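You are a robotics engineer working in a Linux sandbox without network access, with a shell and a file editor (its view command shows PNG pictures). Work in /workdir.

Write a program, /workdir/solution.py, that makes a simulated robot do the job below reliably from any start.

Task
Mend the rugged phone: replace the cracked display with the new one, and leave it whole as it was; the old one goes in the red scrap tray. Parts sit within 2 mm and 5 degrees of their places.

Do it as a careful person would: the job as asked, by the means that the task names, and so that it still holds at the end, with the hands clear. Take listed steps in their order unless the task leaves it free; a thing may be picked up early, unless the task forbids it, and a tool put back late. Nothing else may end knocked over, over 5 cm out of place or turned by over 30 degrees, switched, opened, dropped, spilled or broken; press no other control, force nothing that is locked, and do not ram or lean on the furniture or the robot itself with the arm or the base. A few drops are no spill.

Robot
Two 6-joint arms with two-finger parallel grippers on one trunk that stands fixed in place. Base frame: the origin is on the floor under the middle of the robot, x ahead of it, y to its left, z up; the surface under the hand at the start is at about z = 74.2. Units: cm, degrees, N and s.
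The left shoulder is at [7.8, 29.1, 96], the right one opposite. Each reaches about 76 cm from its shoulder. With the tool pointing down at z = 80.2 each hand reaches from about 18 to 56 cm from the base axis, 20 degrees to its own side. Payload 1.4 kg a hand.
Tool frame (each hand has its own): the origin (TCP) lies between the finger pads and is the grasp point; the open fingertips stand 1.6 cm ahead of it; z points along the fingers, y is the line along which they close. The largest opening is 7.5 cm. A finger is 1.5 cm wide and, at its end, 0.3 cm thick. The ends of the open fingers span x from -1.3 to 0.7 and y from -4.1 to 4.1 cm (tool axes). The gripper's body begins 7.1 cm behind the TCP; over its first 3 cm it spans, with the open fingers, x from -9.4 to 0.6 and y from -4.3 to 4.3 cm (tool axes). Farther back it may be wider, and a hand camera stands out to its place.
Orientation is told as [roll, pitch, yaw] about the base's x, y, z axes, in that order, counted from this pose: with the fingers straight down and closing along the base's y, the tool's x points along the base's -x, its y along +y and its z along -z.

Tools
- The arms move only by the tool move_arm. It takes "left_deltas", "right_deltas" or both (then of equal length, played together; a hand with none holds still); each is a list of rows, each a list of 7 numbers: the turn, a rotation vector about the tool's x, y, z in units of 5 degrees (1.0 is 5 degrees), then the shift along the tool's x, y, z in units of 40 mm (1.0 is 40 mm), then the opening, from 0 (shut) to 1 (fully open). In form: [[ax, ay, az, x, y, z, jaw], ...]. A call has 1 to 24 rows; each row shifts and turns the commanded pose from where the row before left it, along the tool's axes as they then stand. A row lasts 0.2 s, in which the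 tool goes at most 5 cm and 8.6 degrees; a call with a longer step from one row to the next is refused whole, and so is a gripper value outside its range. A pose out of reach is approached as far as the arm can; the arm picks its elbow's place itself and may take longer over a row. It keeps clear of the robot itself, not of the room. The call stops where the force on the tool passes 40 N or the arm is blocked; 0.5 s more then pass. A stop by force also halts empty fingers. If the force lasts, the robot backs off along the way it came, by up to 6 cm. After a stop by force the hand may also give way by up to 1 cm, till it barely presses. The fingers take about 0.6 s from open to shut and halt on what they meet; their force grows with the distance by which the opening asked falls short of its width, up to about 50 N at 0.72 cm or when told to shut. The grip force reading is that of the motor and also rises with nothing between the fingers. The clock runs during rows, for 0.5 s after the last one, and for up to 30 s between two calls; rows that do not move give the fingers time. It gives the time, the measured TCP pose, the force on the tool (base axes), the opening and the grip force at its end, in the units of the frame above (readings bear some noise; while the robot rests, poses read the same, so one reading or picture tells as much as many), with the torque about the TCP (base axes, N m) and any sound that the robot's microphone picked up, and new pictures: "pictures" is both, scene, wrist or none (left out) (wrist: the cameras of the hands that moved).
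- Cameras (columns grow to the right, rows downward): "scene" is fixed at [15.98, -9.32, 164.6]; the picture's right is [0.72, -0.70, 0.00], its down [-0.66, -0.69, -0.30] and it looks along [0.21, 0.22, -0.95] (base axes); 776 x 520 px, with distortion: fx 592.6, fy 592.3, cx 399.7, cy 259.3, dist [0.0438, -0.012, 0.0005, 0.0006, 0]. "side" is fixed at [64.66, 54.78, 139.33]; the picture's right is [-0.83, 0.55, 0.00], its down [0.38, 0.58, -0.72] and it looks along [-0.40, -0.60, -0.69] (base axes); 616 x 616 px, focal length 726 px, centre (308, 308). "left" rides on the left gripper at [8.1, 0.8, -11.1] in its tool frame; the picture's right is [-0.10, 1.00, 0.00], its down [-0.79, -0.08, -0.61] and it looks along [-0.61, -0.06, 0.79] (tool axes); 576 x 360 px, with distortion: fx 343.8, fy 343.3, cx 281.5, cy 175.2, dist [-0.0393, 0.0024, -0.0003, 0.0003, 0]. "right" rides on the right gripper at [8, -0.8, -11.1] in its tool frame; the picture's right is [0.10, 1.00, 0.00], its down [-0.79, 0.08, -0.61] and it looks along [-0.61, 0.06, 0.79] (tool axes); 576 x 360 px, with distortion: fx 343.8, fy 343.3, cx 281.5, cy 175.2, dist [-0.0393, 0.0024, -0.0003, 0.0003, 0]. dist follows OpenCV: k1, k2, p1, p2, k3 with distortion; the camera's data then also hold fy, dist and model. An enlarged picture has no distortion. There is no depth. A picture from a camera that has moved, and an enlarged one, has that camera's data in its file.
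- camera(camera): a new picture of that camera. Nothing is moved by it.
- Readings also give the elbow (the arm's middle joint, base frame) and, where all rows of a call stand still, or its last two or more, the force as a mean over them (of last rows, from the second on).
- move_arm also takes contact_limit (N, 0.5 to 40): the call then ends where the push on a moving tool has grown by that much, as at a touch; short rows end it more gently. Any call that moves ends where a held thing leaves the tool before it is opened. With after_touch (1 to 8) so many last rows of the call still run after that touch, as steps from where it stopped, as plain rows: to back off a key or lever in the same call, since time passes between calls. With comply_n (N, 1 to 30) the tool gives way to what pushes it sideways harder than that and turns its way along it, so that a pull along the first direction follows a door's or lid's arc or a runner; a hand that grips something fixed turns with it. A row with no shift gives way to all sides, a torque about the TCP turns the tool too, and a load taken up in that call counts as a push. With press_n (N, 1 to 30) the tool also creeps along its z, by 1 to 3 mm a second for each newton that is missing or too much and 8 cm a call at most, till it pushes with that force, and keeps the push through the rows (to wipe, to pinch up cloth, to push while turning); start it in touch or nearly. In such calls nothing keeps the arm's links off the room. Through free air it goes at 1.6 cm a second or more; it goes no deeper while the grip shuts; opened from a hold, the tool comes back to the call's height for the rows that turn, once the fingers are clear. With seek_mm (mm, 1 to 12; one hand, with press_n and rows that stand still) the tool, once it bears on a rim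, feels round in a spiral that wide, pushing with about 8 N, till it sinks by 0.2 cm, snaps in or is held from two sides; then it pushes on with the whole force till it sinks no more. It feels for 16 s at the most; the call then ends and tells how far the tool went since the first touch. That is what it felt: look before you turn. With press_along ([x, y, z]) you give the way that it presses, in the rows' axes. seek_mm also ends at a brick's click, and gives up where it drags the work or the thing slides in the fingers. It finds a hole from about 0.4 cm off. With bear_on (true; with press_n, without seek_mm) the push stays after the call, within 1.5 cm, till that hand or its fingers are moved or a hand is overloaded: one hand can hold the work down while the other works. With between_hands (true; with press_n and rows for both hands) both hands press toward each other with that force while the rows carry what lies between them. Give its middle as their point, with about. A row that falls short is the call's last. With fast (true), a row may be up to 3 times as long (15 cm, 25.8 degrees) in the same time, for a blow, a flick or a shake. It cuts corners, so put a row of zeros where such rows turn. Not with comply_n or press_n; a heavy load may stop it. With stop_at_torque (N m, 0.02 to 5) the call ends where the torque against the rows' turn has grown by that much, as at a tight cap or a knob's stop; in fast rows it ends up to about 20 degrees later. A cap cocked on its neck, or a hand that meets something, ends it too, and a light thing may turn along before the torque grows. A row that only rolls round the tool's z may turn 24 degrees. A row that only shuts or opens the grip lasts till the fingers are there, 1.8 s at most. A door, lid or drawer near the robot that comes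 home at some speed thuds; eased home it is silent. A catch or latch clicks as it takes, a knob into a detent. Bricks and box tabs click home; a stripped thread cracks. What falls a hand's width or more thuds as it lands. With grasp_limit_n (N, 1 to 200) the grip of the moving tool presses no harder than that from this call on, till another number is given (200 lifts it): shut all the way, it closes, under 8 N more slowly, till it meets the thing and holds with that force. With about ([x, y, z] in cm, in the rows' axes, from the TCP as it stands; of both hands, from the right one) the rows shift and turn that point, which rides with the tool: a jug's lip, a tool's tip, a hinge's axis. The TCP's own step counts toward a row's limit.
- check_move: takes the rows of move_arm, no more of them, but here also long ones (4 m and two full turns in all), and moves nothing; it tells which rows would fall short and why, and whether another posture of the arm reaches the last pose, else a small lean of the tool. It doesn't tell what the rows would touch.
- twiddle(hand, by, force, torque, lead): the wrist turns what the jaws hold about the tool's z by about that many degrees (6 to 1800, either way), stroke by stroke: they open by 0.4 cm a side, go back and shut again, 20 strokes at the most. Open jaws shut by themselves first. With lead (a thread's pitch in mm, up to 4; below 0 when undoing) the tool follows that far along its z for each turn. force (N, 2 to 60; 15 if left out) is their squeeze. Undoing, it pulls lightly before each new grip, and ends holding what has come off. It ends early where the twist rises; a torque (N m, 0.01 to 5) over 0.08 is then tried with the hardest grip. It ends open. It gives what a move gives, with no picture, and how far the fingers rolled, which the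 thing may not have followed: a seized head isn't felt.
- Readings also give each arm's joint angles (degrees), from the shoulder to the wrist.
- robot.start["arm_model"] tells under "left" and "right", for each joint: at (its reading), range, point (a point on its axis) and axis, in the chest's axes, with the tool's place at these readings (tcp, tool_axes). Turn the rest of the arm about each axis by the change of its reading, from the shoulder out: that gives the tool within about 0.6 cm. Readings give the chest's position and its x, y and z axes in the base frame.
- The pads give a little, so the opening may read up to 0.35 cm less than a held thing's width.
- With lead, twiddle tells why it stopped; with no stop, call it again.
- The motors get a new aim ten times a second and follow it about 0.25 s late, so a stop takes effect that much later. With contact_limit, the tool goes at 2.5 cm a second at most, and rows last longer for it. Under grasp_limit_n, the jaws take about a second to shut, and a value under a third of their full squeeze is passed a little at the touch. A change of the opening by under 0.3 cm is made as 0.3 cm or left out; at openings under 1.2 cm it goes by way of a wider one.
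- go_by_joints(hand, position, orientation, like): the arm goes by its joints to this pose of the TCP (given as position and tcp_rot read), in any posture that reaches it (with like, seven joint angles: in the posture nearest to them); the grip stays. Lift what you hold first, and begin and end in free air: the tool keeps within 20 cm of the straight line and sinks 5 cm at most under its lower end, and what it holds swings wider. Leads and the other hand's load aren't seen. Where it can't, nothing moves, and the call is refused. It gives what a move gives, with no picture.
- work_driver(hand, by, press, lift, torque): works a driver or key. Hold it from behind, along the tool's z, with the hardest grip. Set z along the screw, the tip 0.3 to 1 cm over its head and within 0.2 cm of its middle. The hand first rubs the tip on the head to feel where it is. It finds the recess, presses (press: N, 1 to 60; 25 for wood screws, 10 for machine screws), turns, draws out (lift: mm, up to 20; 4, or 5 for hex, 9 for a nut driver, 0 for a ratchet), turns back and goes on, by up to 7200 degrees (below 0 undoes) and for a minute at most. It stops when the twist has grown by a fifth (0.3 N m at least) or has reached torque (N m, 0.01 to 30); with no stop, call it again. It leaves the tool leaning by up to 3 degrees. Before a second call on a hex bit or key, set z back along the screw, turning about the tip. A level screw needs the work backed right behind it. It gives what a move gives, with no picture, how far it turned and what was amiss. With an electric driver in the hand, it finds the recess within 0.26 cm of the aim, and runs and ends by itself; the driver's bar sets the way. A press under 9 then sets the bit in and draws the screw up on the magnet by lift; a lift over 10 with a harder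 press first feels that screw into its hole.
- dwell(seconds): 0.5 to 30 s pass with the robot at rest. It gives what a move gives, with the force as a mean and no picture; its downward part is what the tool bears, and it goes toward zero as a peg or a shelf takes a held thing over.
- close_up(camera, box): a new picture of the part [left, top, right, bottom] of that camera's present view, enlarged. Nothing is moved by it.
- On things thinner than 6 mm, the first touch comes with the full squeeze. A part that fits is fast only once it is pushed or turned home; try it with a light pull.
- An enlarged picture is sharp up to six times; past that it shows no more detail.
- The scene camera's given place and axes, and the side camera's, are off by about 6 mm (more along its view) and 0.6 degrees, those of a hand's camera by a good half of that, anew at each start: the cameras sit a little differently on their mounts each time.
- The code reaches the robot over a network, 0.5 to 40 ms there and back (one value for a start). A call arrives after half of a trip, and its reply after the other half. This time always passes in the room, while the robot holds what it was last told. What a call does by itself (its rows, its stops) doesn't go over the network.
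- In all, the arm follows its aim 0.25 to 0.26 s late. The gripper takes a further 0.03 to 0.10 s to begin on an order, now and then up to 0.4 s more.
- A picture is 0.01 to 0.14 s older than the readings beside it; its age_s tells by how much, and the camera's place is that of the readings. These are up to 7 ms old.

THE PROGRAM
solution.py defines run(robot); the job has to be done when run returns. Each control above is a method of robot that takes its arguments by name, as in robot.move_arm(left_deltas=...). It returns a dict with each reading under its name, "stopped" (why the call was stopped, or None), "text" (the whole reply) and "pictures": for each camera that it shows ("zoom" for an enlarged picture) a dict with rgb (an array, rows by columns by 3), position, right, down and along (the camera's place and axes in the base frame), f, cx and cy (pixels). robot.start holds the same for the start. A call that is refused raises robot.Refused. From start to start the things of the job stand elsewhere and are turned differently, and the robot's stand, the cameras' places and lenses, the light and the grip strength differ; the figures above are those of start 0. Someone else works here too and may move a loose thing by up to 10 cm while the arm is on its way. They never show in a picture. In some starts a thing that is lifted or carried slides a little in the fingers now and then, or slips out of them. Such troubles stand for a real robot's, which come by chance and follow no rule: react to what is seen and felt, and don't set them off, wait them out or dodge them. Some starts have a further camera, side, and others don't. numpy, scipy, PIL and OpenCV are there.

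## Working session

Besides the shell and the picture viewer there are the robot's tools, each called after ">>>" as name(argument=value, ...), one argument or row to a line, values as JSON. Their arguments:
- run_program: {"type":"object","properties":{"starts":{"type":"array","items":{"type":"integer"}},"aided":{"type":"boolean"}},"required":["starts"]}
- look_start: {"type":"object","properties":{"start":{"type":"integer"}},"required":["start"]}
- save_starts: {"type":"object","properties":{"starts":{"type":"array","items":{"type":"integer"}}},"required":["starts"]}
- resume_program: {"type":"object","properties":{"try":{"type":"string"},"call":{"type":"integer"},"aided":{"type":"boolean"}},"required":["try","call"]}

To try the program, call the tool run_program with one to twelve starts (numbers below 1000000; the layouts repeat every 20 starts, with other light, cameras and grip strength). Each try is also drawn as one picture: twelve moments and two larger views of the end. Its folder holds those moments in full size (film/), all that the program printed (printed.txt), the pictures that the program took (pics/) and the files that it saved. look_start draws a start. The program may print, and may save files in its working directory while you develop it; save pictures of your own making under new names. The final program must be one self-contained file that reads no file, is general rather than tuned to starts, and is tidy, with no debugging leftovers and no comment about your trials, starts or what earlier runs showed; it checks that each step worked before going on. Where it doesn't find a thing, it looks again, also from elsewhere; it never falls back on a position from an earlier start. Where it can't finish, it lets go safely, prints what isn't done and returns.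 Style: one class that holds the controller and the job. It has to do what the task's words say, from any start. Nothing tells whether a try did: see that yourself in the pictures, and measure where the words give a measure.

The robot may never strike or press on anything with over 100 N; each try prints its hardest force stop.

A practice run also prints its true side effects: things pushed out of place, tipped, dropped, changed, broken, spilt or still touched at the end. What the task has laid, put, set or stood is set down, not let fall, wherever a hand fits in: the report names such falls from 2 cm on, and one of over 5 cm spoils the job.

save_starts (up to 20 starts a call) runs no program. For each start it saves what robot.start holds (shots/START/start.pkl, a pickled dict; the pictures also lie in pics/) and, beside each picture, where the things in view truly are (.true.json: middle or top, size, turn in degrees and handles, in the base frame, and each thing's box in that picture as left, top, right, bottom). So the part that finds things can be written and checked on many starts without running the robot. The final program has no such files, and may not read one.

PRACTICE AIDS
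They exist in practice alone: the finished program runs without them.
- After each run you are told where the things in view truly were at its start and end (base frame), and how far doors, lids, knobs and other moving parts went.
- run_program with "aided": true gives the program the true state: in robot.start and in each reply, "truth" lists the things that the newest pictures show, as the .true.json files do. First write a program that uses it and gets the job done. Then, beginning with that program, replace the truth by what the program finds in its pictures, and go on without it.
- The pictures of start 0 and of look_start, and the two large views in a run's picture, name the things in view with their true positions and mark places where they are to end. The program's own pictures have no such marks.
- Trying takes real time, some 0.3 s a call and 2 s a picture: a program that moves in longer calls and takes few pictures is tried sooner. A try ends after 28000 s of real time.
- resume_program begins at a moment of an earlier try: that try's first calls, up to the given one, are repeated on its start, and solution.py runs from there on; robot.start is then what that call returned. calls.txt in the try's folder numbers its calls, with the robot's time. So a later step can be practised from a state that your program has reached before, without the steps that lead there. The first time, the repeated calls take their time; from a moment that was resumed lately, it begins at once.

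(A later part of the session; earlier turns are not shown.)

```bash
cd /workdir; cat dev/p2.py | sed -n 1,700p
```

```text
# ---------------------------------------------------------------- the parts and how they are handled

CLOSE_VIEW, LONG_VIEW = [130, 0, 430, 190], [85, 0, 475, 244]       # boxes in a hand camera's picture

# size                  half length, half width and height
# seat                  its pose in the phone
# opening, tips, along  the fingers open so wide and take it with their tips so high, so far from its middle
# pull_at, drag_at      where else along it they may take or touch it
# entry, lead           how high above its seat it first meets the phone, and how far beyond the seat to aim
# play                  the x, y, z and heading within which it sits
# perch                 how far beside its seat it can be rested, and at what height
# view, mark            the box in which the hand camera sees it, and the place along it that shows best
# looks, aloft, seated  its shapes, and which of them it has over and on the phone
# sway                  how far off it may lie on the phone
# fallen, righting      its shape when it has fallen over, and the leans with which it is then taken and set down
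BUMPER = dict(size=(.86, 3.3, 1.35), opening=7.5, tips=.45, along=0, pull_at=(0,), view=CLOSE_VIEW,
              entry=1., play=(.25, .2, .3, 3))
BEZEL = dict(size=(7.2, 3., .7), opening=7.3, tips=.12, along=-4, pull_at=(6, -6), drag_at=-6, view=LONG_VIEW,
             entry=.5, lead=0, play=(.2, .14, .35, 1.2))
BRACKET = dict(size=(.52, 2.2, .4), opening=5.7, tips=.16, view=CLOSE_VIEW, entry=.3, play=(.17, .12, .21, 2.5),
               lead=.04, perch=(.43, .33), aloft=1, sway=(.2, .1, .2, .3, .3, 1),
               looks=[bracket_shape('mat', 'mat'), bracket_shape('metal', 'cell'), bracket_shape('orange', 'cell')])
DISPLAY = dict(size=(5.65, 2.5, .5), opening=6.3, tips=.28, along=-3, view=LONG_VIEW, entry=.12,
               play=(.062, .07, .065, .8), lead=.06, perch=(.4, .13), mark=-4.5, aloft=1, seated=1,
               sway=(.1, .1, .005, .05, .05, 1), seat=pose([-.01, 0, 2.43]),
               looks=[display_shape(), display_shape(4.95), display_shape(5.195)])

# In the order in which they come off.
PARTS = {
    'grey bumper': dict(BUMPER, seat=pose([-6.65, 0, 2.25]), looks=[bumper_shape('grey', -1)],
                        fallen=fallen_shape('grey', -1), righting=(35, -30)),
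    'orange bumper': dict(BUMPER, seat=pose([6.65, 0, 2.25]), looks=[bumper_shape('orange', 1)],
                          fallen=fallen_shape('orange', 1), righting=(-30, 35)),
    'bezel': dict(BEZEL, looks=[bezel_shape()], seat=pose([-.02, 0, 2.41])),
    'near bracket': dict(BRACKET, seat=pose([-6.01, 0, 2.53]), along=-.3, seated=1),
    'far bracket': dict(BRACKET, seat=pose([5.97, 0, 2.53]), along=.25, seated=2),
    'cracked display': dict(DISPLAY, tips=.25),
    'new display': DISPLAY}
BRACKETS = ('far bracket', 'near bracket')
SNAP_FITS = ('bezel', 'orange bumper', 'grey bumper')
THINGS = dict(PARTS, fixture=dict(looks=[fixture_shape()], size=(9.2, 4.55, 1.8)),
              body=dict(looks=[body_shape()], size=(7.2, 2.85, 2.9)),
              tray=dict(looks=[tray_shape()], size=(8, 5.5, 2.4)),
              rest=dict(looks=[rest_shape()], size=(3.4, 2, 1.1)),
              worktop=dict(looks=[worktop_shape()], size=(0, 0, 0)),
              reserve=dict(looks=[[]], size=(7.6, 5, .01)))      # mat that is kept free for the bezel

HOME = dict(left=pose([27, 42, 94], DOWN), right=pose([27, -36, 94], DOWN))
EASY_REACH = (45, 18)               # where a stray part is drawn toward
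NO_BIAS = (np.zeros(3), np.eye(3))
SNAP_FORCE, WEIGHT = 7., 2.         # the pull that a snap fit withstands, and the phone's weight
MOST_GIVE, MOST_PUSH = 7.65, 13.    # how far a pushing arm's aim may lie from its tool; what the glass bears
HOLD_CHOICES = [(-3.5, 3.5), (.3, 1.1), (10, 120), (25, 70)]        # the holding hand's x and y, bearing and tilt

# In the phone's frame: the bench, and the leaflet that leans back behind the phone.
SURROUNDINGS = [corners(span(40), span(60), (-1, 0)),
                np.r_[corners((11, 40), span(60), [0]), corners((19, 40), span(60), [26])]]
ROBOT_BASE = [corners((0, 17), span(45), (76, 86.5))]

# Tolerances of a pose: x, y, z and the turns about them.
FINE, ROUGH, STILL = np.array([.05, .05, .2, .7, .7, .4]), np.array([.12, .12, .2, 1, 1, 1]), np.full(6, 1e-4)


def grasp_pose(name, lean, along=None):
    """The tool's pose in a part's frame, leaning forward by lean, with the fingers at its two sides."""
    axes = turn(y=-lean) @ DOWN
    tip = np.array([.05 + .01 * lean, 0, 1.6])
    height = PARTS[name]['tips'] + ((np.array([-.5, .62]) - tip[0]) * np.sin(np.radians(lean))).max()
    return pose([PARTS[name]['along'] if along is None else along, 0, height] - axes @ tip, axes)


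def mark_of(name):
    """The place on a part that the hand camera tells best."""
    return pose([PARTS[name].get('mark', 0), 0, 0])


def holding_way(body, x, y, bearing, tilt, spin):
    """The poses by which the shut right hand comes in from aside and touches the glass at x, y."""
    touch = body @ pose([x, y, 2.95], turn(z=bearing) @ turn(y=-tilt) @ turn(z=spin) @ DOWN) @ rise(-1.6)
    return [rise(2.2) @ touch @ rise(-9), rise(2.2) @ touch, touch]


def downward(T):
    """The way in which a slanted hand pushes on the phone: down, and a little along its fingers."""
    return np.r_[.2 * T[:2, 2] / np.linalg.norm(T[:2, 2]), -1]


def holding_force(pull_at, hold_at):
    """The push that keeps the phone from tipping about its other end when a snap fit is pulled off."""
    end = THINGS['body']['size'][0]
    return (SNAP_FORCE * (end + abs(pull_at)) - WEIGHT * end) / (end + hold_at * np.sign(pull_at))


def width_of(name):
    return 2 * PARTS[name]['size'][1]


def pieces_of(name):
    return [solid['corners'] for solid in THINGS[name]['looks'][0]]


def box_of(name):
    length, width, height = THINGS[name]['size']
    return [corners(span(length), span(width), (0, height))]


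def underside(pieces, step=.6):
    """Points all over the lower faces of these upright pieces."""
    def spaced(values):
        return np.linspace(values.min(), values.max(), int(np.ptp(values) / step) + 2)

    return np.concatenate([corners(spaced(piece[:, 0]), spaced(piece[:, 1]), [piece[:, 2].min()]) for piece in pieces])


class Mender:
    """The controller of both arms, what is known of the bench, and the job. Whatever goes wrong
    raises a RuntimeError, after which the hands are brought to safety and the step is tried again."""

    def __init__(self, robot):
        self.robot = robot
        self.reply = robot.start
        self.arm = {hand: arm_model(robot.start, hand) for hand in HOME}
        self.aim = {hand: self.reading(hand) for hand in HOME}
        self.jaw = {hand: 1. for hand in HOME}
        self.friction = {hand: np.array(FRICTION) for hand in HOME}         # learned from each small move
        self.play = {hand: np.zeros(6) for hand in HOME}                    # how far the links trail their motors
        self.bias = {hand: NO_BIAS for hand in HOME}                        # true against read pose
        self.in_camera = {}                                                 # each tool, seen from its camera
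        self.things = {}                                                    # name: what it is on, pose, shape
        self.free = np.zeros(GRID.shape[:2], bool)                          # where bare mat was seen
        self.spot = {}                                                      # where each part last lay on the bench
        self.snapped = set(SNAP_FITS)
        self.astray = set()                                                 # parts that fell or were moved
        self.way_out = []                                                   # of the hand that holds the phone down
        self.part = None                                                    # the one that is being worked on
        self.felt = False                                                   # whether the held part's height was felt
        self.attempt = 0                                                    # troubles so far in this step
        self.misfits = 0                                                    # times that this part did not sit

    # ------------------------------------------------------------ readings and what is where

    def reading(self, hand):
        return pose(self.reply[hand + '_position'], turn(*self.reply[hand + '_tcp_rot']) @ DOWN)

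    def opening(self, hand):
        return self.reply[hand + '_gripper_width']

    def joints(self, hand):
        """The joint readings, refined by the finer reading of the tool's place."""
        q = np.array(self.reply[hand + '_joint angles'])[JOINTS]
        weight = np.array([6., 6, 6, 1, 1, 1])
        rows = np.r_[jacobian(self.arm[hand], q) * weight[:, None], np.eye(6)]
        error = np.r_[gap(self.reading(hand), forward(self.arm[hand], q)) * weight, np.zeros(6)]
        return q + np.linalg.lstsq(rows, error, rcond=None)[0]

    def reckoned(self, hand):
        """The tool's pose by the readings, less the play in the gears."""
        return stepped(self.reading(hand), -jacobian(self.arm[hand], self.joints(hand)) @ self.play[hand])

    def tool(self, hand):
        """Where the tool truly is."""
        shift, twist_axes = self.bias[hand]
        return pose(shift) @ self.reckoned(hand) @ pose(axes=twist_axes)

    def as_read(self, hand, T):
        """What the readings will say when the tool truly is at T."""
        shift, twist_axes = self.bias[hand]
        return pose(-shift) @ T @ pose(axes=twist_axes.T)

    def where(self, name):
        if name in self.things:
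            return self.where(self.things[name]['on']) @ self.things[name]['pose']
        return np.eye(4) if name == 'bench' else self.tool(name)

    def put(self, name, on, T):
        """Note that a thing now is at T, on the bench, on another thing or in a hand."""
        shape = THINGS[name]['looks'][THINGS[name].get('seated', 0) if on == 'body' else 0]
        self.things[name] = dict(on=on, pose=inv(self.where(on)) @ T, shape=shape)

    def on(self, base):
        return [name for name, thing in self.things.items() if thing['on'] == base]

    def has_fallen(self, name):
        return self.things[name]['shape'] is THINGS[name].get('fallen')

    def seat(self, name):
        return self.where('body') @ PARTS[name]['seat']

    def off_seat(self, name):
        return gap(inv(self.seat(name) @ mark_of(name)) @ self.where(name) @ mark_of(name), np.eye(4))

    def ground(self, points, margin, pieces=box_of, but=None):
        """The height of whatever lies under each point, or within the margin of it."""
        top = np.full(points.shape[:-1], BENCH)
        for name in set(self.things) - {but, *self.on('left'), *self.on('right')}:
            T = self.where(name)
            level = inv(flat(*T[:2, 3], 0, heading(T)))
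            plan = apply(level, points)[..., :2]
            for piece in pieces(name):
                piece = apply(level @ T, piece)
                inside = ((plan > piece[:, :2].min(0) - margin) & (plan < piece[:, :2].max(0) + margin)).all(-1)
                top[inside] = np.maximum(top[inside], piece[:, 2].max())
        return top

    def lowered(self, name, T):
        """The pose T, raised or lowered until the part just touches what lies under it."""
        points = apply(T, underside(pieces_of(name), .25))
        return rise((self.ground(points, -.1, pieces_of, name) - points[:, 2]).max()) @ T

    def resting(self, name):
        """The ways in which a stray part might lie where it is: as low as it can, level, or leaning to a side."""
        T = level = flat(*self.where(name)[:3, 3], heading(self.where(name)))
        points = underside(pieces_of(name), .25)
        if self.ground(apply(level, points), 1.5, but=name).max() == BENCH:
            return [self.lowered(name, level)]
        for _ in range(4):
            at = apply(T, points)
            plan = np.c_[apply(inv(level), at)[:, :2], np.ones(len(at))]
            least = self.ground(at, -.1, pieces_of, name) - points[:, 2]
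            lowest = linprog([0, 0, 1], -plan, -least, bounds=[span(1), span(1), span(1e3)])
            pitch, roll, _ = np.degrees(np.arctan(lowest.x))
            T = level @ pose(axes=turn(roll, -pitch))
        return [self.lowered(name, T) for T in [T] + [level @ pose(axes=turn(roll)) for roll in (0, -28, 28)]]

    # ------------------------------------------------------------ moving

    def rows(self, hand, way):
        rows = []
        for before, T in zip([self.aim[hand]] + way, way):
            v, axes = gap(T, before), before[:3, :3]
            rows.append([*map(float, axes.T @ v[3:] / 5), *map(float, axes.T @ v[:3] / 4), self.jaw[hand]])
        return rows

    def command(self, hand, goals, **options):
        """Send the arm's aim along these poses."""
        way = [T for before, goal in zip([self.aim[hand]] + goals, goals) for T in between(before, goal, 4.8, 8.3)]
        for first in range(0, len(way), 24):
            stretch = way[first:first + 24]
            self.heed(hand, stretch[-1], self.robot.move_arm(**{hand + '_deltas': self.rows(hand, stretch)}, **options))
            self.verify(hand)

    def heed(self, hand, aim, reply):
        """Take in what a move gave."""
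        before = self.joints(hand)
        self.aim[hand], self.reply = aim, reply
        self.play[hand] = np.clip(self.play[hand] + self.joints(hand) - before, -BACKLASH, BACKLASH)
        for sound in re.findall('pop|snap', reply['text'].partition('heard:')[2]):
            self.hear(sound)

    def hear(self, sound):
        """The part that is being worked on is the first to pop off and the last to snap in:
        the others may spring loose with it, and the bezel then takes again under it."""
        others = [name for name in SNAP_FITS if name in self.on('body') and name != self.part]
        if sound == 'pop':
            self.snapped -= set([name for name in [self.part] + others if name in self.snapped][:1])
        elif 'bezel' in others and 'bezel' not in self.snapped:
            self.snapped.add('bezel')
        elif self.part in SNAP_FITS:
            self.snapped.add(self.part)

    def verify(self, hand):
        if self.reply['stopped'] or 'out of reach' in self.reply['text']:
            trouble = self.reply['stopped'] or f'a pose was out of reach of the {hand} arm'
            for each in HOME:
                self.aim[each] = self.reading(each)
                self.set_aim(each, self.aim[each])
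            raise RuntimeError(trouble)
        for name in self.on(hand):
            if self.opening(hand) < width_of(name) - .5:
                raise RuntimeError(f'the {name} slipped out of the fingers')

    def set_aim(self, hand, T):
        """Set the aim outright: rows only add to it, so that it drifts, and a stop leaves it unknown."""
        angles = Rotation.from_matrix(T[:3, :3] @ DOWN).as_euler('xyz', degrees=True)
< truncated lines 277-458 >
...over more of the mat while there is none."""
        for _ in itertools.chain([None], self.vantages(hand, near)):
            for T in self.rooms(name, near, 1) + self.rooms(name, near, .4):
                if usable(T):
                    return T
        raise RuntimeError('there is no room on the mat')

    def strength(self, q):
        """The hardest push on the phone that the soft right arm can give in this posture."""
        T = forward(self.arm['right'], q)
        give = np.linalg.norm(gap(pushing(self.arm['right'], q, 10 * downward(T)), T)[:3])
        return min(MOST_PUSH, 10 * MOST_GIVE / give)

    def plan_pull(self, name):
        """A grasp on a snap fit and a way in for the holding hand, with room between the hands and force to spare."""
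        def merit(choice, along):
            grasp, way = grasp_pose(name, choice[0], along), holding_way(body, *choice[1:])
            holder, worker = [extents(T, shut) for T in way], extents(part @ grasp, gripping)
            room = min(clearance(holder[2][6:], others) - .3, clearance(holder[2], pulled) + .8,
                       clearance(holder[0], base) - 2.2)
            apart = min(clearance(extent, worker) - spare for extent, spare in zip(holder, (1.2, 0, 0)))
            value = min(apart, 2.2) + min(apart - 1, 0) + min(room, 1.5) + 2 * min(room - .7, 0)
            if min(apart, room) < 0:
                return value - 20
            q, bend = self.posture('right', way[2]), min(self.bend('left', T @ grasp) for T in places)
            if q is None or not bend:
                return value - 10
            leeway = min(q[2] - 38, np.abs(q[:, None] - self.arm['right']['range']).min(), 18)
            spare = self.strength(q) - holding_force(PARTS[name]['seat'][0, 3] + along, choice[1])
            return value + (.35 + .1 * self.attempt) * min(spare, 1.5) + .08 * leeway + .05 * min(bend, 52)

        def most_lean(along):
            grasps = ((lean, part @ grasp_pose(name, lean, along)) for lean in range(31, 0, -2))
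            return next((lean for lean, T in grasps
                         if self.bend('left', T) and self.can_reach('left', pose([-.4 * self.attempt, 0, 0]) @ T)), 0)

        body, part = self.where('body'), self.where(name)
        leans = {along: most_lean(along) for along in PARTS[name]['pull_at']}
        places = [part] + [self.where(each) for each in ['reserve'] if name == 'bezel' and each in self.things]
        shut, gripping = hand_pieces('right', 0), hand_pieces('left', width_of(name))
        pulled = extents(part, [np.r_[piece, piece + [0, 0, .7]] for piece in pieces_of(name)])
        others = np.concatenate([extents(body, SURROUNDINGS)]
                                + [extents(self.where(each), box_of(each)) for each in self.things])
        base, plans, rng = extents(np.eye(4), ROBOT_BASE), [], np.random.default_rng(self.attempt)
        for enough in (6.5, 5.5, 3):
            for along, spin in itertools.product(filter(leans.get, leans), ((-115, -45), (45, 115))):
                bounds = [(0, leans[along]), *HOLD_CHOICES, spin]
                result = differential_evolution(lambda choice: -merit(choice, along), bounds,
                                                maxiter=28, popsize=7, polish=False, seed=rng)
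                grasp, way = grasp_pose(name, result.x[0], along), holding_way(body, *result.x[1:])
                if self.can_go(left=[self.as_read('left', part @ grasp)] * 4, right=[self.aim['right']] + way):
                    plans.append((-result.fun, grasp, way))
            if plans and max(plan[0] for plan in plans) > enough:
                return max(plans, key=lambda plan: plan[0])[1:]
        raise RuntimeError(f'there is no way to hold the phone down beside the {name}')

    # ------------------------------------------------------------ looking

    def picture(self, camera, box=None):
        if box:
            view = make_view(self.robot.close_up(camera=camera, box=box)['pictures']['zoom'])
        else:
            view = make_view(self.robot.camera(camera=camera)['pictures'][camera])
        if camera in HOME:
            self.in_camera.setdefault(camera, inv(view['pose']) @ self.reading(camera))
        return dict(view, camera=camera)

    def scene(self, view):
        """All known things as a scene whose root is a picture's camera."""
        scene, camera = {name: dict(thing) for name, thing in self.things.items()}, view['camera']
        for hand in HOME:
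            scene[hand] = dict(on='bench', pose=self.tool(hand), shape=hand_shape(hand, self.opening(hand), .6))
        if camera not in HOME:
            return dict(scene, bench=dict(on='camera', pose=inv(view['pose'])))
        shape = hand_shape(camera, self.opening(camera), .15)
        scene[camera] = dict(on='camera', pose=self.in_camera[camera], shape=shape)
        return dict(scene, slack=dict(on=camera, pose=np.eye(4)), bench=dict(on='slack', pose=inv(self.tool(camera))))

    def match(self, view, names, spreads, search=0, least=.6):
        """Track these things in a picture; if enough of their edges match, keep the result and give their share."""
        scene, hand = self.scene(view), view['camera']
        for name in {*self.on(hand), *self.astray} - set(names):
            scene[name]['shape'] = [dict(solid, material=FINGER) for solid in scene[name]['shape']]
        share = track(view, scene, names, spreads, search)
        if share < least or names[0] in self.astray and len(visible_edges(view, scene, names)['uv']) < 34:
            return 0
        if 'slack' in spreads:
            truly, read = inv(scene['slack']['pose'] @ scene['bench']['pose']), self.reckoned(hand)
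            self.bias[hand] = (truly[:3, 3] - read[:3, 3], read[:3, :3].T @ truly[:3, :3])
        for name in set(spreads) & set(self.things):
            self.things[name]['pose'] = scene[name]['pose']
        return share

    def locate(self, view, names, spread, search=0, least=.6):
        """Match a thing, with what it carries, in any of its looks; a stray part also in any way that it may lie.
        A bumper counts as fallen only if it matches far better so."""
        name = names[0]
        thing, results = self.things[name], []
        looks = [thing['shape']] + [shape for shape in THINGS[name]['looks'] if shape is not thing['shape']]
        fallen = search > 1 and thing['on'] == 'bench' and THINGS[name].get('fallen')
        starts = [thing['pose']]
        if search and name in self.astray:
            starts += [T for T in self.resting(name) if not np.allclose(T, starts[0], atol=.01)]
        for start, shape in itertools.product(starts, THINGS[name]['looks'] + [fallen] if fallen else looks):
            self.things[name] = dict(thing, pose=start, shape=shape)
            share = self.match(view, names, {name: spread}, search, .8 if shape is fallen else least)
            results.append((share - .15 * (shape is fallen), self.things[name]))
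            if results[-1][0] > (.85 if fallen or name in self.astray else 0):
                break
        share, self.things[name] = max(results, key=lambda result: result[0])
        return share

    def match_phone(self, view, search=0, loose=None):
        """Correct a hand's bias by the phone; the left hand also follows the body's play in the fixture."""
        spreads = dict(slack=np.array([1, 1, 1, 3, 3, 3]) * (.22 + .7 * search ** .5))
        if view['camera'] == 'left':
            spreads['body'] = [.02, .02, 1e-3, 1e-2, 1e-2, .15]
        if loose:
            spreads[loose] = PARTS[loose].get('sway', (.1, .1, .05, .5, .5, 1))
        found = self.match(view, ['fixture', 'body'] + self.on('body'), spreads, search)
        play = np.array([.1, .1, 0, 0, 0, .8])
        self.things['body']['pose'] = twist(np.clip(gap(self.things['body']['pose'], np.eye(4)), -play, play))
        return found

    def see_phone(self, hand, box, search=0, loose=None):
        view = self.picture(hand, box)
        if not (self.match_phone(view, search, loose) or self.match_phone(view, search + 1.8, loose)):
            raise RuntimeError(f'the phone does not look as expected to the {hand} hand')
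        return view

    def see(self, hand, name, search=0):
        """Correct a thing's pose by a close picture; says whether it is there."""
        box = THINGS[name].get('view', LONG_VIEW)
        if self.things[name]['on'] == 'body':
            view = self.see_phone(hand, box, search, None if name in self.snapped else name)
            return (self.locate(view, [name], STILL, least=.4)
                    or self.locate(view, [name], [.5, .5, .3, 4, 4, 8], 1.2, .7))
        view, tilt = self.picture(hand, box), .3 if THINGS[name]['size'][0] < 1 else 1.
        if name in self.astray:
            tilt = 10 if search else 4
            self.match_phone(view, search)
        spread = [1, 1, .5, tilt, tilt, 5] if search else [.2, .2, .15, tilt / 2, tilt / 2, 1.5]
        return self.locate(view, [name], spread, search, .6 - .04 * min(self.attempt, 4) * (search < 1))

    def map_mat(self, view):
        """Note where a picture shows bare mat. The arms may hide it from the scene camera."""
        tone, known = overhead(view, self.scene(view), BENCH)
        mat = cv2.medianBlur((resemblance(tone, SHADE) > .4).astype(np.uint8), 7) > 0
        self.free = np.where(~grown(known != MAT, .6) & (mat | (view['camera'] in HOME)), mat, self.free)

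    def vantages(self, hand, near):
        """Wide pictures of the bench from one place after another, beginning with those best for this point."""
        side, middle = 1 if hand == 'left' else -1, self.where('fixture')[1, 3]
        places = [pose([x, middle + side * y, 90], DOWN) for x in (25, 35) for y in (-13, 1, 15, 29)]
        places.sort(key=lambda T: np.linalg.norm(T[:2, 3] + [5, 0] - near))
        for T in [None] + [T for T in places if self.bend(hand, T)]:
            for each in HOME:
                if T is None or each != hand:
                    self.go_home(each)
            if T is not None:
                self.travel(hand, T)
            view = self.picture('scene' if T is None else hand)
            self.map_mat(view)
            yield view

    def seek(self, hand, name, foot=0):
        """Search the bench for a thing whose foot is about so high, with what it carries.
        A stray part that is to go on the phone counts as found once the left hand has seen it from close by,
        or if it shows very clearly in a place where that hand cannot look at it."""
        def not_its_twin():
            return all(np.linalg.norm(gap(self.where(name), self.where(twin))[:2]) > 1.5 for twin in twins)

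        last, wanted = self.where(name), name in self.astray and name != 'cracked display'
        names = [name] + self.on(name) + [part for base in self.on(name) for part in self.on(base)]
        length, width, height = THINGS[name]['size']
        twins = [each for each in self.things if each != name and THINGS[each]['looks'] is THINGS[name]['looks']]
        self.put(name, 'bench', np.eye(4))
        template = from_above({each: self.things[each] for each in names}, np.hypot(length, width) + 1.5)
        self.put(name, 'bench', last)
        for view in self.vantages(hand, last[:2, 3]):
            others = {key: node for key, node in self.scene(view).items() if key not in names}
            plan = overhead(view, others, BENCH + foot + .8 * height)
            places = (hole_pairs(*plan) if name in BRACKETS else []) + best_places(template, *plan)
            for x, y, yaw in places + [(*last[:2, 3], heading(last))] * (name in self.astray):
                self.put(name, 'bench', flat(x, y, BENCH + foot, yaw))
                share = self.confirm(view, names)
                if share and not_its_twin() and (not wanted or self.inspect(name, share > .9) and not_its_twin()):
                    return
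            self.put(name, 'bench', last)
        raise RuntimeError(f'the {name} is nowhere to be seen')

    def inspect(self, name, trusted):
        """Look at a stray part from just above it, if the left hand can get there."""
        T = self.lowered(name, flat(*self.where(name)[:3, 3], heading(self.where(name))))
        grasp, merit = self.best_grasp('left', name, T)
        above = rise(PARTS[name]['size'][2] + 2.5) @ T @ grasp
        self.go_home('right')
        if not (merit and self.can_reach('left', above)):
            return trusted
        self.grip('left', PARTS[name]['opening'])
        self.travel('left', above)
        return self.see('left', name, 2)

    def confirm(self, view, names):
        """Check a thing's supposed place in an enlarged picture and refine it; gives the share of edges that match."""
        def along_sight(T, height):
            return pose(eye + (T[:3, 3] - eye) * (height - eye[2]) / (T[2, 3] - eye[2]), T[:3, :3])

        name, guess = names[0], self.where(names[0])
        length, width, height = THINGS[name]['size']
        around = corners(span(length + 2), span(width + 2), (0, height))
        uv = pixels(view, apply(placed(self.scene(view), name), around))
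        half = np.minimum(np.array([1.6, 1]) * (np.ptp(uv, axis=0) / [3.2, 2]).max(), view['size'] / 2)
        middle = np.clip(uv.mean(0), half, view['size'] - half)
        view = self.picture(view['camera'], [int(v) for v in (*middle - half, *middle + half)])
        eye, tilt = inv(placed(self.scene(view), 'bench'))[:3, 3], 2
        if name in self.astray:
            tilt = 6
            self.put(name, 'bench', along_sight(guess, self.resting(name)[0][2, 3]))
            self.put(name, 'bench', self.resting(name)[0])
        share = self.locate(view, names, [1, 1, 1, tilt, tilt, 8], 1.5)
        T = self.where(name)
        if name in self.astray:
            self.things[name]['pose'] = along_sight(T, self.lowered(name, along_sight(T, guess[2, 3]))[2, 3])
        else:
            self.put(name, 'bench', along_sight(flat(*T[:3, 3], heading(T)), guess[2, 3]))
        return share

    def calibrate(self, hand):
        """Find the fingers in the hand's own camera, over bare mat."""
        def above(T):
            return T @ pose([-3, 0, 4.6], DOWN)

        near = self.where('fixture')[:2, 3] + [-8 + 4 * self.attempt, 12 if hand == 'left' else -11]
        self.travel(hand, above(self.find_room(hand, 'grey bumper', near, lambda T: self.bend(hand, above(T)))))
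        self.grip(hand, 5.3)
        view = self.picture(hand, CLOSE_VIEW)
        scene = {hand: dict(on='camera', pose=inv(view['pose']) @ self.reading(hand))}
        priors = {hand: (scene[hand]['pose'], np.array([.5, .5, .5, .3, .3, .3]))}
        points, tangents = finger_outline(self.opening(hand))
        for reach in (40, 12, 7, 4, 3):
            S = project_edges(view, scene[hand]['pose'], points, tangents)
            S.update(name=np.full(len(points), hand), a=np.full(len(points), FINGER), b=np.full(len(points), MAT))
```

```bash
cd /workdir; sed -n 277,460p dev/p2.py
```

```text
        try:
            reply = self.robot.go_by_joints(hand=hand, position=T[:3, 3].tolist(), orientation=angles.tolist(),
                                            like=self.reply[hand + '_joint angles'])
        except self.robot.Refused:
            rows = self.rows(hand, between(self.aim[hand], T, 4.8, 8.3) + [T])
            reply = self.robot.move_arm(**{hand + '_deltas': rows})
        self.heed(hand, T, reply)

    def leading(self, hand, q, direction):
        """The aim that makes the joints come to q in these directions, or rest there.
        The shoulder's friction grows with the arm's reach."""
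        arm = self.arm[hand]
        reach = np.linalg.norm(forward(arm, q)[:2, 3] - arm['point'][0, :2])
        up, down = self.friction[hand] * [1, (reach + 20) / 56, 1, 1, 1, 1]
        return forward(arm, q + np.where(direction > 0, up, np.where(direction < 0, -down, (up - down) / 2)))

    def glide(self, hand, *goals, step=2.):
        """Move in straight lines through these true poses."""
        arm, q = self.arm[hand], self.joints(hand)
        T, way, least_bend = forward(arm, q), [], min(20, q[2] - 3)
        for goal in goals:
            for T in between(T, self.as_read(hand, goal), step, min(3 * step, 7.5)):
                before, q = q, inverse(arm, T, q)
                if q is None or q[2] < least_bend:
                    raise RuntimeError(f'the {hand} arm cannot reach that far')
                way.append(self.leading(hand, q, (q - before) * (np.abs(q - before) > .03)))
        self.command(hand, way + way[-1:])

    def lift(self, hand, height, step=.6):
        self.glide(hand, rise(height) @ self.tool(hand), step=step)

    def travel(self, hand, goal):
        """Go to a true pose by a low way on which the fingers and their load clear everything."""
        points, step, room = np.concatenate(hand_pieces(hand, self.opening(hand))[:4]), 3., 1.8
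        for name in self.on(hand):
            points, step, room = np.r_[points, apply(self.things[name]['pose'], underside(box_of(name)))], 1.5, 1.
        start = self.tool(hand)
        way = [start] + between(start, goal, step, 2 * step)
        swept = np.array([apply(T, points) for T in way])
        heights = np.array([T[2, 3] for T in way])
        needed = heights + (self.ground(swept, step / 2 + .6) + room - swept[..., 2]).max(1)
        way = [rise(max(0, up)) @ T for up, T in zip(maximum_filter1d(needed, 3) - heights, way)]
        if way[0][2, 3] > start[2, 3] + .3:
            self.glide(hand, way[0], step=1.)
        self.glide(hand, *way[1:], step=1.2 * step)
        if way[-1][2, 3] > goal[2, 3] + .3:
            self.glide(hand, goal, step=1.)
        self.set_aim(hand, self.aim[hand])

    def go_home(self, hand):
        if hand == 'right':
            self.bias[hand] = NO_BIAS
        if np.linalg.norm(gap(HOME[hand], self.tool(hand))[:3]) > 5:
            self.travel(hand, HOME[hand])

    def slant(self, hand):
        """How the tool moves when the shoulder alone lifts it by 1 cm."""
        column = jacobian(self.arm[hand], self.joints(hand))[:, 1]
        return column / column[2]

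    def gauge(self, hand, tolerance):
        """The matrix that weighs a pose's error by these six tolerances. What is off sideways
        counts as it would be once the shoulder had put the height right."""
        matrix = np.eye(6)
        matrix[:, 2] = -self.slant(hand)
        matrix[2, 2] = 1
        return matrix / np.array(tolerance)[:, None]

    def within(self, hand, goal, tolerance):
        return np.abs(self.gauge(hand, tolerance) @ gap(goal, self.tool(hand))).max() < 1

    def nudge(self, hand, goal, tolerance):
        """One small move toward a true pose, by those joints that do more good than their jitter does harm."""
        q, gauge = self.joints(hand), self.gauge(hand, tolerance)
        J = jacobian(self.arm[hand], q)
        effect, error = gauge @ J, gauge @ gap(goal, self.tool(hand))
        jitter = np.c_[np.linalg.solve(J, .04 * np.eye(6)), .09 * np.eye(6)]
        options = []
        for moved in list(itertools.product((False, True), repeat=6))[1:]:
            change, moved = np.zeros(6), np.array(moved)
            change[moved] = np.linalg.lstsq(effect[:, moved], error, rcond=None)[0]
            cost = ((error - effect @ change) ** 2).sum() + ((effect[:, moved] @ jitter[moved]) ** 2).sum()
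            options.append((cost, change))
        change = min(options, key=lambda option: option[0])[1]
        change = .85 * change + (BACKLASH * np.sign(change) - self.play[hand]) * (change != 0)
        self.set_aim(hand, self.leading(hand, q + change, change))
        self.verify(hand)
        made = (self.joints(hand) - q) * np.sign(change)
        short = np.where(made < .4 * np.abs(change), .3, np.clip(np.abs(change) - made, -.4, .3))
        known = self.friction[hand]
        known[(change < 0).astype(int), range(6)] += .2 * short * (change != 0)
        known[:] = np.clip(known, np.multiply(FRICTION, .6), np.multiply(FRICTION, 1.6))

    def settle(self, hand, goal, tolerance, tries=12):
        """Nudge the tool until it is within these six tolerances of a true pose."""
        for _ in range(tries):
            if self.within(hand, goal, tolerance):
                return
            self.nudge(hand, goal, tolerance)

    def lower(self, hand, height):
        """Sink to this height by the shoulder alone, so that the jitter of the other joints plays no part."""
        q = self.joints(hand)
        change = np.zeros(6)
        change[1] = (height - self.tool(hand)[2, 3]) / jacobian(self.arm[hand], q)[2, 1]
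        count = int(abs(change[1]) / .3) + 1
        self.command(hand, [self.leading(hand, q + change * (i + 1) / count, change) for i in range(count)])

    def relax(self, hand):
        self.command(hand, [self.leading(hand, self.joints(hand), np.zeros(6))])

    def grip(self, hand, opening, force=25):
        if force > 25 or abs(opening / 7.5 - self.jaw[hand]) > .01:
            self.jaw[hand] = opening / 7.5
            self.command(hand, [self.aim[hand]] * 3, grasp_limit_n=force)

    # ------------------------------------------------------------ planning

    def posture(self, hand, T):
        return posture(self.arm[hand], self.as_read(hand, T))

    def bend(self, hand, T):
        """The elbow's bend with the tool at T; 0 if that is out of reach, if the robot's base would be
        in the way of the hand camera or of its view, or if the hand would come near the leaflet."""
        (x, _, z), q = apply(T, [8.1, 0, -11.1]) - self.bias[hand][0], self.posture(hand, T)
        body = apply(T, corners([-9.4], span(4.3), [-7.1])) - self.where('fixture')[:3, 3]
        ahead = (body[:, 0] - .36 * body[:, 2]).max()
        return 0 if q is None or x < 20.5 and z < 86.5 or x < 17.8 and z < 95 or ahead > 12.5 else q[2]

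    def can_go(self, **ways):
        """Whether the arms can follow these aims."""
        rows = {hand + '_deltas': self.rows(hand, way) for hand, way in ways.items()}
        return 'would fall short' not in self.robot.check_move(**rows)['text']

    def can_reach(self, hand, T):
        """Whether the tool can come down on this true pose, with a little to spare."""
        return self.can_go(**{hand: [self.as_read(hand, pose(shift) @ T) for shift in ([0, 0, 4], [-.3, 0, -.7])]})

    def finger_room(self, name, T):
        """How far the ends of the fingers at T stay above whatever lies beside a part."""
        ends = [hand_pieces('left', opening)[:2] for opening in (width_of(name) + .6, width_of(name) + .1)]
        points = apply(T, np.reshape(ends, (-1, 3)))
        return (points[:, 2] - self.ground(points, 0, pieces_of, name)).min()

    def grasps(self, hand, name, *places, along=None):
        """Grasps with their merits: leaning little, but with the elbow well bent at all these places of the part."""
        pitch = -np.degrees(np.arcsin(places[0][2, 0]))
        options = []
        for lean in range(-25, 31, 5):
            grasp = grasp_pose(name, lean + pitch, along)
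            bend = min(self.bend(hand, T @ grasp) for T in places)
            options.append((grasp, max(min(bend, 58) - max(.3 * lean, -lean), 0)))
        return options

    def best_grasp(self, hand, name, *places, along=None):
        return max(self.grasps(hand, name, *places, along=along), key=lambda option: option[1])

    def rooms(self, name, near, margin):
        """Poses on the mat with bare mat around them for a part and the fingers. The nearest come first,
        unless they lie beside the phone or on the displays' ways, where a part that slips would fall on them.
        Then come turned poses, in which the hand fits in nearer the robot, and last where the part lay before."""
        def share_of(mask):
            return cv2.filter2D(mask.astype(float), -1, footprint / footprint.sum())[::3, ::3]

        half = np.array([max(PARTS[name]['size'][0], 1.6), PARTS[name]['opening'] / 2 + .4]) + margin
        phone, points = self.where('fixture'), np.dstack([GRID, np.full(GRID.shape[:2], BENCH)])
        bare = self.free & (self.ground(points, .6) == BENCH) & (GRID[..., 0] < phone[0, 3] + 10)
        ways, rooms = np.zeros(bare.shape, bool), []
        for end, share in itertools.product(('tray', 'rest'), np.linspace(0, 1, 12)):
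            middle = phone[:2, 3] + share * (self.where(end)[:2, 3] - phone[:2, 3])
            ways |= (np.abs(GRID - middle) < ([7, 6] if share else [9, 9.5])).all(-1)
        for yaw in (heading(phone), -60):
            axes = turn(z=yaw)
            footprint = (np.abs((GRID[:101, :101] - GRID[50, 50]) @ axes[:2, :2]) < half).all(-1)
            fits = share_of(bare & (self.ground(points + 1.5 * margin * axes[:, 0], .6) < BENCH + 1.5)) > .9999
            places, crowding = points[::3, ::3][fits], share_of(ways)[fits]
            order = np.argsort(np.linalg.norm(places[:, :2] - near, axis=1) + 30 * np.sqrt(np.abs(crowding)))
            rooms += [flat(*place, yaw) for place in places[order]]
        return rooms + [self.spot[name]] if name in self.spot else rooms

    def find_room(self, hand, name, near, usable):
        """The nearest usable room, a tight one if need be; looks over more of the mat while there is none."""
        for _ in itertools.chain([None], self.vantages(hand, near)):
            for T in self.rooms(name, near, 1) + self.rooms(name, near, .4):
```

```bash
cd /workdir; sed -n 700,1010p dev/p2.py
```

```text
            S.update(name=np.full(len(points), hand), a=np.full(len(points), FINGER), b=np.full(len(points), MAT))
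            if reach > 12:
                shifts = [find_shifts(view, chosen(S, side * points[:, 1] > 0), np.eye(3), 1.1)[0] for side in (1, -1)]
                seen, quality = pixels(view, S['at'] + np.repeat(shifts, len(points) // 2, 0)), np.ones(len(points))
            else:
                seen, quality = find_edges(view, S, reach)
            miss = adjust(view, scene, priors, S, seen, 2 * quality, min(8, max(1, reach / 3)))
        if ((quality > .2) & (np.abs(miss) < 1.3)).mean() < .75:
            raise RuntimeError(f'the {hand} fingers do not show clearly')
        self.in_camera[hand] = scene[hand]['pose']

    # ------------------------------------------------------------ taking and laying down

    def holds(self, hand, name):
        return -.5 < self.opening(hand) - width_of(name) < .15

    def grasp(self, hand, name, grasp):
        """Bring the open fingers down beside a part, steering by its picture, and shut them on it.
        They go higher where they meet something wider, and lower where they meet nothing."""
        def over(height):
            return self.where(name) @ rise(height) @ grasp

        part, stray = PARTS[name], name in self.astray
        opening = width_of(name) + .6 if stray else part['opening']
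        self.grip(hand, opening)
        self.travel(hand, over(part['size'][2] + 2))
        self.expect(hand, name, 2)
        self.glide(hand, over(part['size'][2] + .6), step=.7)
        self.expect(hand, name, .6)
        sunk = np.clip((self.resting(name)[0] - self.where(name))[2, 3], 0, .3) if stray else 0
        room = self.finger_room(name, over(sunk)) if stray else 0
        height = -np.clip(room, part['tips'] - part['size'][2] + .2, part['tips'] - .05) * stray
        if room + height > -.15:
            self.settle(hand, over(part['size'][2] + .3), ROUGH, 6)
            self.glide(hand, over(height + .03), step=.3)
        for again in range(5) if room + height > -.15 else ():
            self.settle(hand, over(height), [.12, .12, .06, 1, 1, 1.5], 6)
            self.expect(hand, name)
            self.settle(hand, over(height), [.25, .2, .06, 2, 2, 3], 8)
            self.relax(hand)
            if not again and not self.within(hand, over(height), [.3, .3, .12, 3, 3, 4]):
                continue
            self.grip(hand, width_of(name) - 1.1)
            if self.holds(hand, name):
                if self.things[name]['on'] == 'bench' and not stray:
                    self.spot[name] = self.where(name)
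                x, _, z, roll, pitch, _ = gap(grasp @ inv(self.tool(hand)) @ self.where(name), np.eye(4))
                self.put(name, hand, self.tool(hand) @ inv(grasp) @ twist(np.array([x, 0, z, roll, pitch, 0])))
                return
            height += .08 if self.opening(hand) > width_of(name) else -.15
            self.grip(hand, opening)
        if stray:
            self.drag(hand, name)
        raise RuntimeError(f'the fingers did not get hold of the {name}')

    def drag(self, hand, name):
        """Draw a stray part toward lower ground and easier reach: a wide one under the shut fingertips,
        a narrow one pinched by its long sides where the ground beside them is lowest."""
        def effort(shift):
            ground = self.ground(around + shift * 2 / 3, 0, but=name)
            return (ground ** 2).sum() + np.linalg.norm(T[:2, 3] + shift[:2] - EASY_REACH)

        def merit(touch):
            tips = apply(touch, corners(span(.6), np.linspace(-.5, .5, 5) * opening, [1.6]))
            ground = self.ground(tips, .3, pieces_of, name).max() - BENCH
            return min(self.bend(hand, touch), 50) - 10 * opening * ground - 20 * abs(touch[2, 1])

        T, (length, width, height) = self.lowered(name, self.where(name)), PARTS[name]['size']
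        around = apply(T, underside([corners(span(length), span(width + 1.5), [0])]))
        shift = min((turn(z=bearing)[:, 0] * 4.5 for bearing in range(0, 360, 15)), key=effort)
        if length < 1:
            opening, depth, points = 4., .9, corners([0], (0, -1.3, 1.3), [0])
            yaws = heading(T) + np.array([-90, 90, -110, 110, -70, 70])
        else:
            opening, depth, points, yaws = 0., 2.4, [[PARTS[name].get('drag_at', 0), 0, height]], [0, -70]
        touches = [pose(point, turn(roll, -lean, yaw) @ DOWN) @ rise(-1.6)
                   for yaw, point, lean, roll in itertools.product(yaws, apply(T, points), (0, 15, 30), (0, -20, 20))]
        touch = next((T for T in sorted(touches, key=merit, reverse=True)
                      if self.bend(hand, T) and self.can_reach(hand, rise(.7 - depth) @ T)), None)
        if touch is None:
            return
        self.lift(hand, 3)
        self.grip(hand, opening)
        self.travel(hand, rise(2) @ touch)
        self.glide(hand, rise(-depth) @ touch, step=.4)
        self.grip(hand, 0)
        self.glide(hand, pose(shift) @ rise(-depth) @ touch, step=.4)
        self.relax(hand)
        self.grip(hand, opening)
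        self.lift(hand, 4)

    def expect(self, hand, name, search=0):
        """Make sure that a thing lies about where and how it did; if not, have the step begin anew."""
        fallen = self.has_fallen(name)
        if self.see(hand, name, search):
            if self.has_fallen(name) == fallen:
                return
            self.astray.add(name)
            raise RuntimeError(f'the {name} does not lie the way up that it should')
        if name == 'tray':
            self.seek(hand, name)
        elif name not in self.snapped:
            self.lose(name)
        raise RuntimeError(f'the {name} was not where it had been')

    def lose(self, name):
        T = self.where(name)
        self.put(name, 'bench', self.lowered(name, flat(*T[:3, 3], heading(T))))
        self.astray.add(name)

    def take(self, hand, name, destination):
        """Pick up a loose part with a grasp that also suits its destination; a stray one where there is room."""
        if self.things[name]['on'] == hand:
            return
        T, stray = self.where(name), name in self.astray
        alongs = [None] + [0, -2, 2, -4, 4] * (stray and PARTS[name]['size'][0] > 4)
        options = [(merit + 100 * min(self.finger_room(name, T @ grasp), 0) * stray - 2 * rank, grasp)
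                   for rank, along in enumerate(alongs)
                   for grasp, merit in self.grasps(hand, name, T, destination, along=along) if merit]
        for _, grasp in sorted(options, key=lambda option: -option[0]):
            if self.can_reach(hand, T @ grasp):
                self.grasp(hand, name, grasp)
                return self.lift(hand, 1.3, .4)
        if stray:
            self.drag(hand, name)
        elif self.things[name]['on'] == 'bench':
            self.astray.add(name)
        raise RuntimeError(f'the {name} is out of reach')

    def lay(self, hand, name, T):
        """Set the held part down at T, let go and see that it lies there."""
        goal = T @ inv(self.things[name]['pose'])
        self.travel(hand, rise(1.2) @ goal)
        self.glide(hand, rise(-.7) @ goal, step=.3)
        self.relax(hand)
        self.put(name, 'bench', flat(*self.where(name)[:2, 3], T[2, 3], heading(self.where(name))))
        self.astray.discard(name)
        self.grip(hand, PARTS[name]['opening'])
        self.lift(hand, PARTS[name]['size'][2] + 2)
        self.expect(hand, name, 1.3)

    def park(self, hand, name, near, suits):
        """Lay the held part on the nearest free mat that suits."""
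        def usable(T):
            bend = min(self.bend(hand, pose(shift) @ T @ held) for shift in ([0, 0, 0], [-1, 0, -1.5]))
            return bend > 42 and suits(T) and self.can_reach(hand, T @ held)

        held = inv(self.things[name]['pose'])
        for _ in range(4):
            T = self.find_room(hand, name, near, usable)
            self.travel(hand, rise(3) @ T @ held)
            self.map_mat(self.picture(hand))
            if any(np.allclose(T, room) for room in self.rooms(name, near, .1)):
                return self.lay(hand, name, T)
        raise RuntimeError(f'there is no room for the {name}')

    def stand_up(self, name):
        """Take a fallen bumper with the hand leaning one way and set it down with the hand leaning the other way,
        from where it rocks upright. If the hand has no room to lean so, move it as it lies to where it has."""
        def roomy(T, lean):
            hand = flat(*T[:2, 3], BENCH, heading(T)) @ grasp_pose(name, lean)
            return (self.bend('left', hand) and self.bend('left', rise(4) @ hand)
                    and clearance(extents(hand, hand_pieces('left', 7.5)[4:]), others) > .4)

        def move(lean):
            self.park('left', name, (35 + lean / 5, self.where('fixture')[1, 3] + 15), lambda T: roomy(T, lean))

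        others = np.concatenate([extents(self.where(each), box_of(each)) for each in self.things if each != name])
        taking, leaving = PARTS[name]['righting']
        if roomy(self.where(name), taking):
            self.grasp('left', name, grasp_pose(name, taking))
            self.lift('left', 3.5, .4)
            self.put(name, 'left', self.tool('left') @ inv(grasp_pose(name, leaving)))
            move(leaving)
        else:
            self.take('left', name, self.where(name))
            move(taking + 4 * np.sign(taking))

    # ------------------------------------------------------------ snap fits

    def rehearse(self, way):
        """Learn the right hand's bias on its way in, before the left hand hides the phone from it."""
        self.grip('right', 0)
        self.way_out = way[:1]
        for T, step, search in zip(way, (3, 1.5), (6, 1.2)):
            self.glide('right', T, step=step)
            self.see_phone('right', LONG_VIEW, search)
        self.stop_holding()

    def hold_down(self, way):
        """Press the phone into its fixture with the tips of the shut right hand."""
        back, over, touch = way
        self.way_out = [back]
        self.glide('right', back, step=3)
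        self.set_aim('right', self.aim['right'])
        self.glide('right', over, step=1.5)
        self.settle('right', over, [.25, .25, .4, 2, 2, 2], 4)
        self.way_out = [self.tool('right'), back]
        self.glide('right', rise(-1.) @ touch, step=.5)
        q = self.joints('right')
        aims = [pushing(self.arm['right'], q, force * downward(touch)) for force in np.linspace(2, self.strength(q), 8)]
        while aims and not self.can_go(right=aims):
            aims.pop()
        if self.part in self.snapped:
            self.command('right', aims)

    def stop_holding(self):
        """Draw the right hand back; after a trouble by a way farther from the left arm."""
        if self.way_out:
            aside = pose([0, -min(self.attempt, 3), 0])
            self.relax('right')
            self.glide('right', *[aside @ T for T in self.way_out], step=1.2)
            self.way_out = []
            self.glide('right', HOME['right'], step=3)
            self.set_aim('right', self.aim['right'])

    def pull_off(self, name):
        """Pull a snap fit off the phone, which the other hand holds down."""
        for hand in HOME:
            self.go_home(hand)
        grasp, way = self.plan_pull(name)
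        self.rehearse(way)
        self.grasp('left', name, grasp)
        self.hold_down(way)
        start = self.tool('left')
        for height in (.7, 1.2, 1.8, 2.5, 3.5):
            if name in self.snapped and self.tool('left')[2, 3] < start[2, 3] + .6:
                self.glide('left', rise(height) @ start, step=.25)
        if name in self.snapped and not (self.tool('left')[2, 3] > start[2, 3] + .6 and self.phone_lies_flat()):
            self.glide('left', rise(-.2) @ start, step=.25)
            raise RuntimeError(f'the {name} did not come off')
        if name == 'bezel':     # it springs up and pivots in the fingers; the phone levels it again
            self.glide('left', rise(.4) @ start, step=.3)
        self.stop_holding()
        self.glide('left', rise(2) @ start, step=.4)
        self.snapped.discard(name)
        self.see_fit(name, 1)

    def phone_lies_flat(self):
        view = self.see_phone('left', LONG_VIEW, .6)
        return self.match(view, ['body'] + self.on('body'), dict(body=STILL), least=.75)

    def press(self, name, most):
        """Push down harder and harder until the part snaps in, or the force reads more than most."""
        q = self.joints('left')
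        for force in range(8, 49, 4):
            if name not in self.snapped and self.reply['left_ft_force'][2] < most:
                self.command('left', [pushing(self.arm['left'], q, [0, 0, -force])] * 2)
        self.relax('left')

    def press_home(self, name):
        """Press on a snap fit that lies on its seat, with a fingertip on either side of its middle."""
        def over(height):
            return rise(height) @ self.seat(name) @ touch

        part = PARTS[name]
        grasp, _ = self.best_grasp('left', name, self.seat(name) @ pose([-part['along'], 0, 0]))
        touch = pose([-part['along'], 0, part['size'][2] - part['tips']]) @ grasp
        self.grip('left', 5.)
        self.travel('left', over(1.8))
        self.see_phone('left', LONG_VIEW, 1.2)
        self.glide('left', over(.7), step=.5)
        self.settle('left', stepped(over(.1), self.slant('left') * .5), [.2, .07, .2, 1, 1, 1])
        self.lower('left', over(-.1)[2, 3])
        self.press(name, 31)
        self.lift('left', 2)

    # ------------------------------------------------------------ fitting

    def measure_hold(self, name):
        """See how the part sits in the left hand, over the bare place that it came from."""
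        above = rise(1.3) @ self.spot[name] @ inv(self.things[name]['pose'])
        if np.linalg.norm(gap(above, self.tool('left'))[:3]) > 2:
            self.travel('left', above)
        self.put(name, 'left', self.where(name))
        self.felt = False
        view = self.picture('left', PARTS[name]['view'])
        slid, least = (.05, .52) if 'bumper' in name else (.2, .65)     # the fingers hide a bumper's sides
        if not (self.match(view, [name], {name: [slid, .05, slid, .3, .3, .3]}, .4, least)
                or self.match(view, [name], {name: [.5, .1, .5, 1, 8, 1]}, 1.2, .6 - .04 * self.attempt)):
            raise RuntimeError(f'the {name} does not show clearly in the hand')

    def see_fit(self, name, search=0):
        """See the phone, and whether the part that is held over it has slid or even pivoted in the fingers."""
        view = self.see_phone('left', PARTS[name]['view'], search)
        self.things[name]['shape'] = PARTS[name]['looks'][PARTS[name].get('aloft', 0)]
        kept, depth = self.match(view, [name], {name: STILL}, least=0), .02 if 'perch' in PARTS[name] else .4
        if any(self.match(view, [name], {name: [.4, .05, depth, .5, pivot, .5]}, .8, max(.75, kept + .2))
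               for pivot, poor in ((.5, .75), (5, .55)) if kept < poor):
            self.felt = False

    def feel(self, name):
        """A picture tells little of how far off the held part is: rest it beside its seat, on the pegs or on a rail."""
        aside, height = PARTS[name]['perch']
        self.lower('left', self.align(name, (0, aside), FINE * [2, 1.5, 2, 2, 2, 2]) + height - .6)
        self.see_fit(name)
        eye, part = self.tool('left') @ inv(self.in_camera['left']), self.where(name)
        line = (part @ mark_of(name) - eye)[:3, 3]
        correction = pose(line * (height - self.off_seat(name)[2]) / line[2])
        self.things[name]['pose'] = inv(self.tool('left')) @ correction @ part
        self.felt = True

    def align(self, name, shift, tolerance=FINE):
        """Bring the held part to where lowering it by the shoulder will take it into its seat, shifted
        so. Gives the tool's height for the seated part."""
        def over(height):
            entering = rise(entry) @ self.seat(name) @ pose([*shift, 0]) @ inv(self.things[name]['pose'])
            return stepped(entering, self.slant('left') * (height - entry))

        entry = PARTS[name]['entry']
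        self.glide('left', over(entry + .55), step=.5)
```

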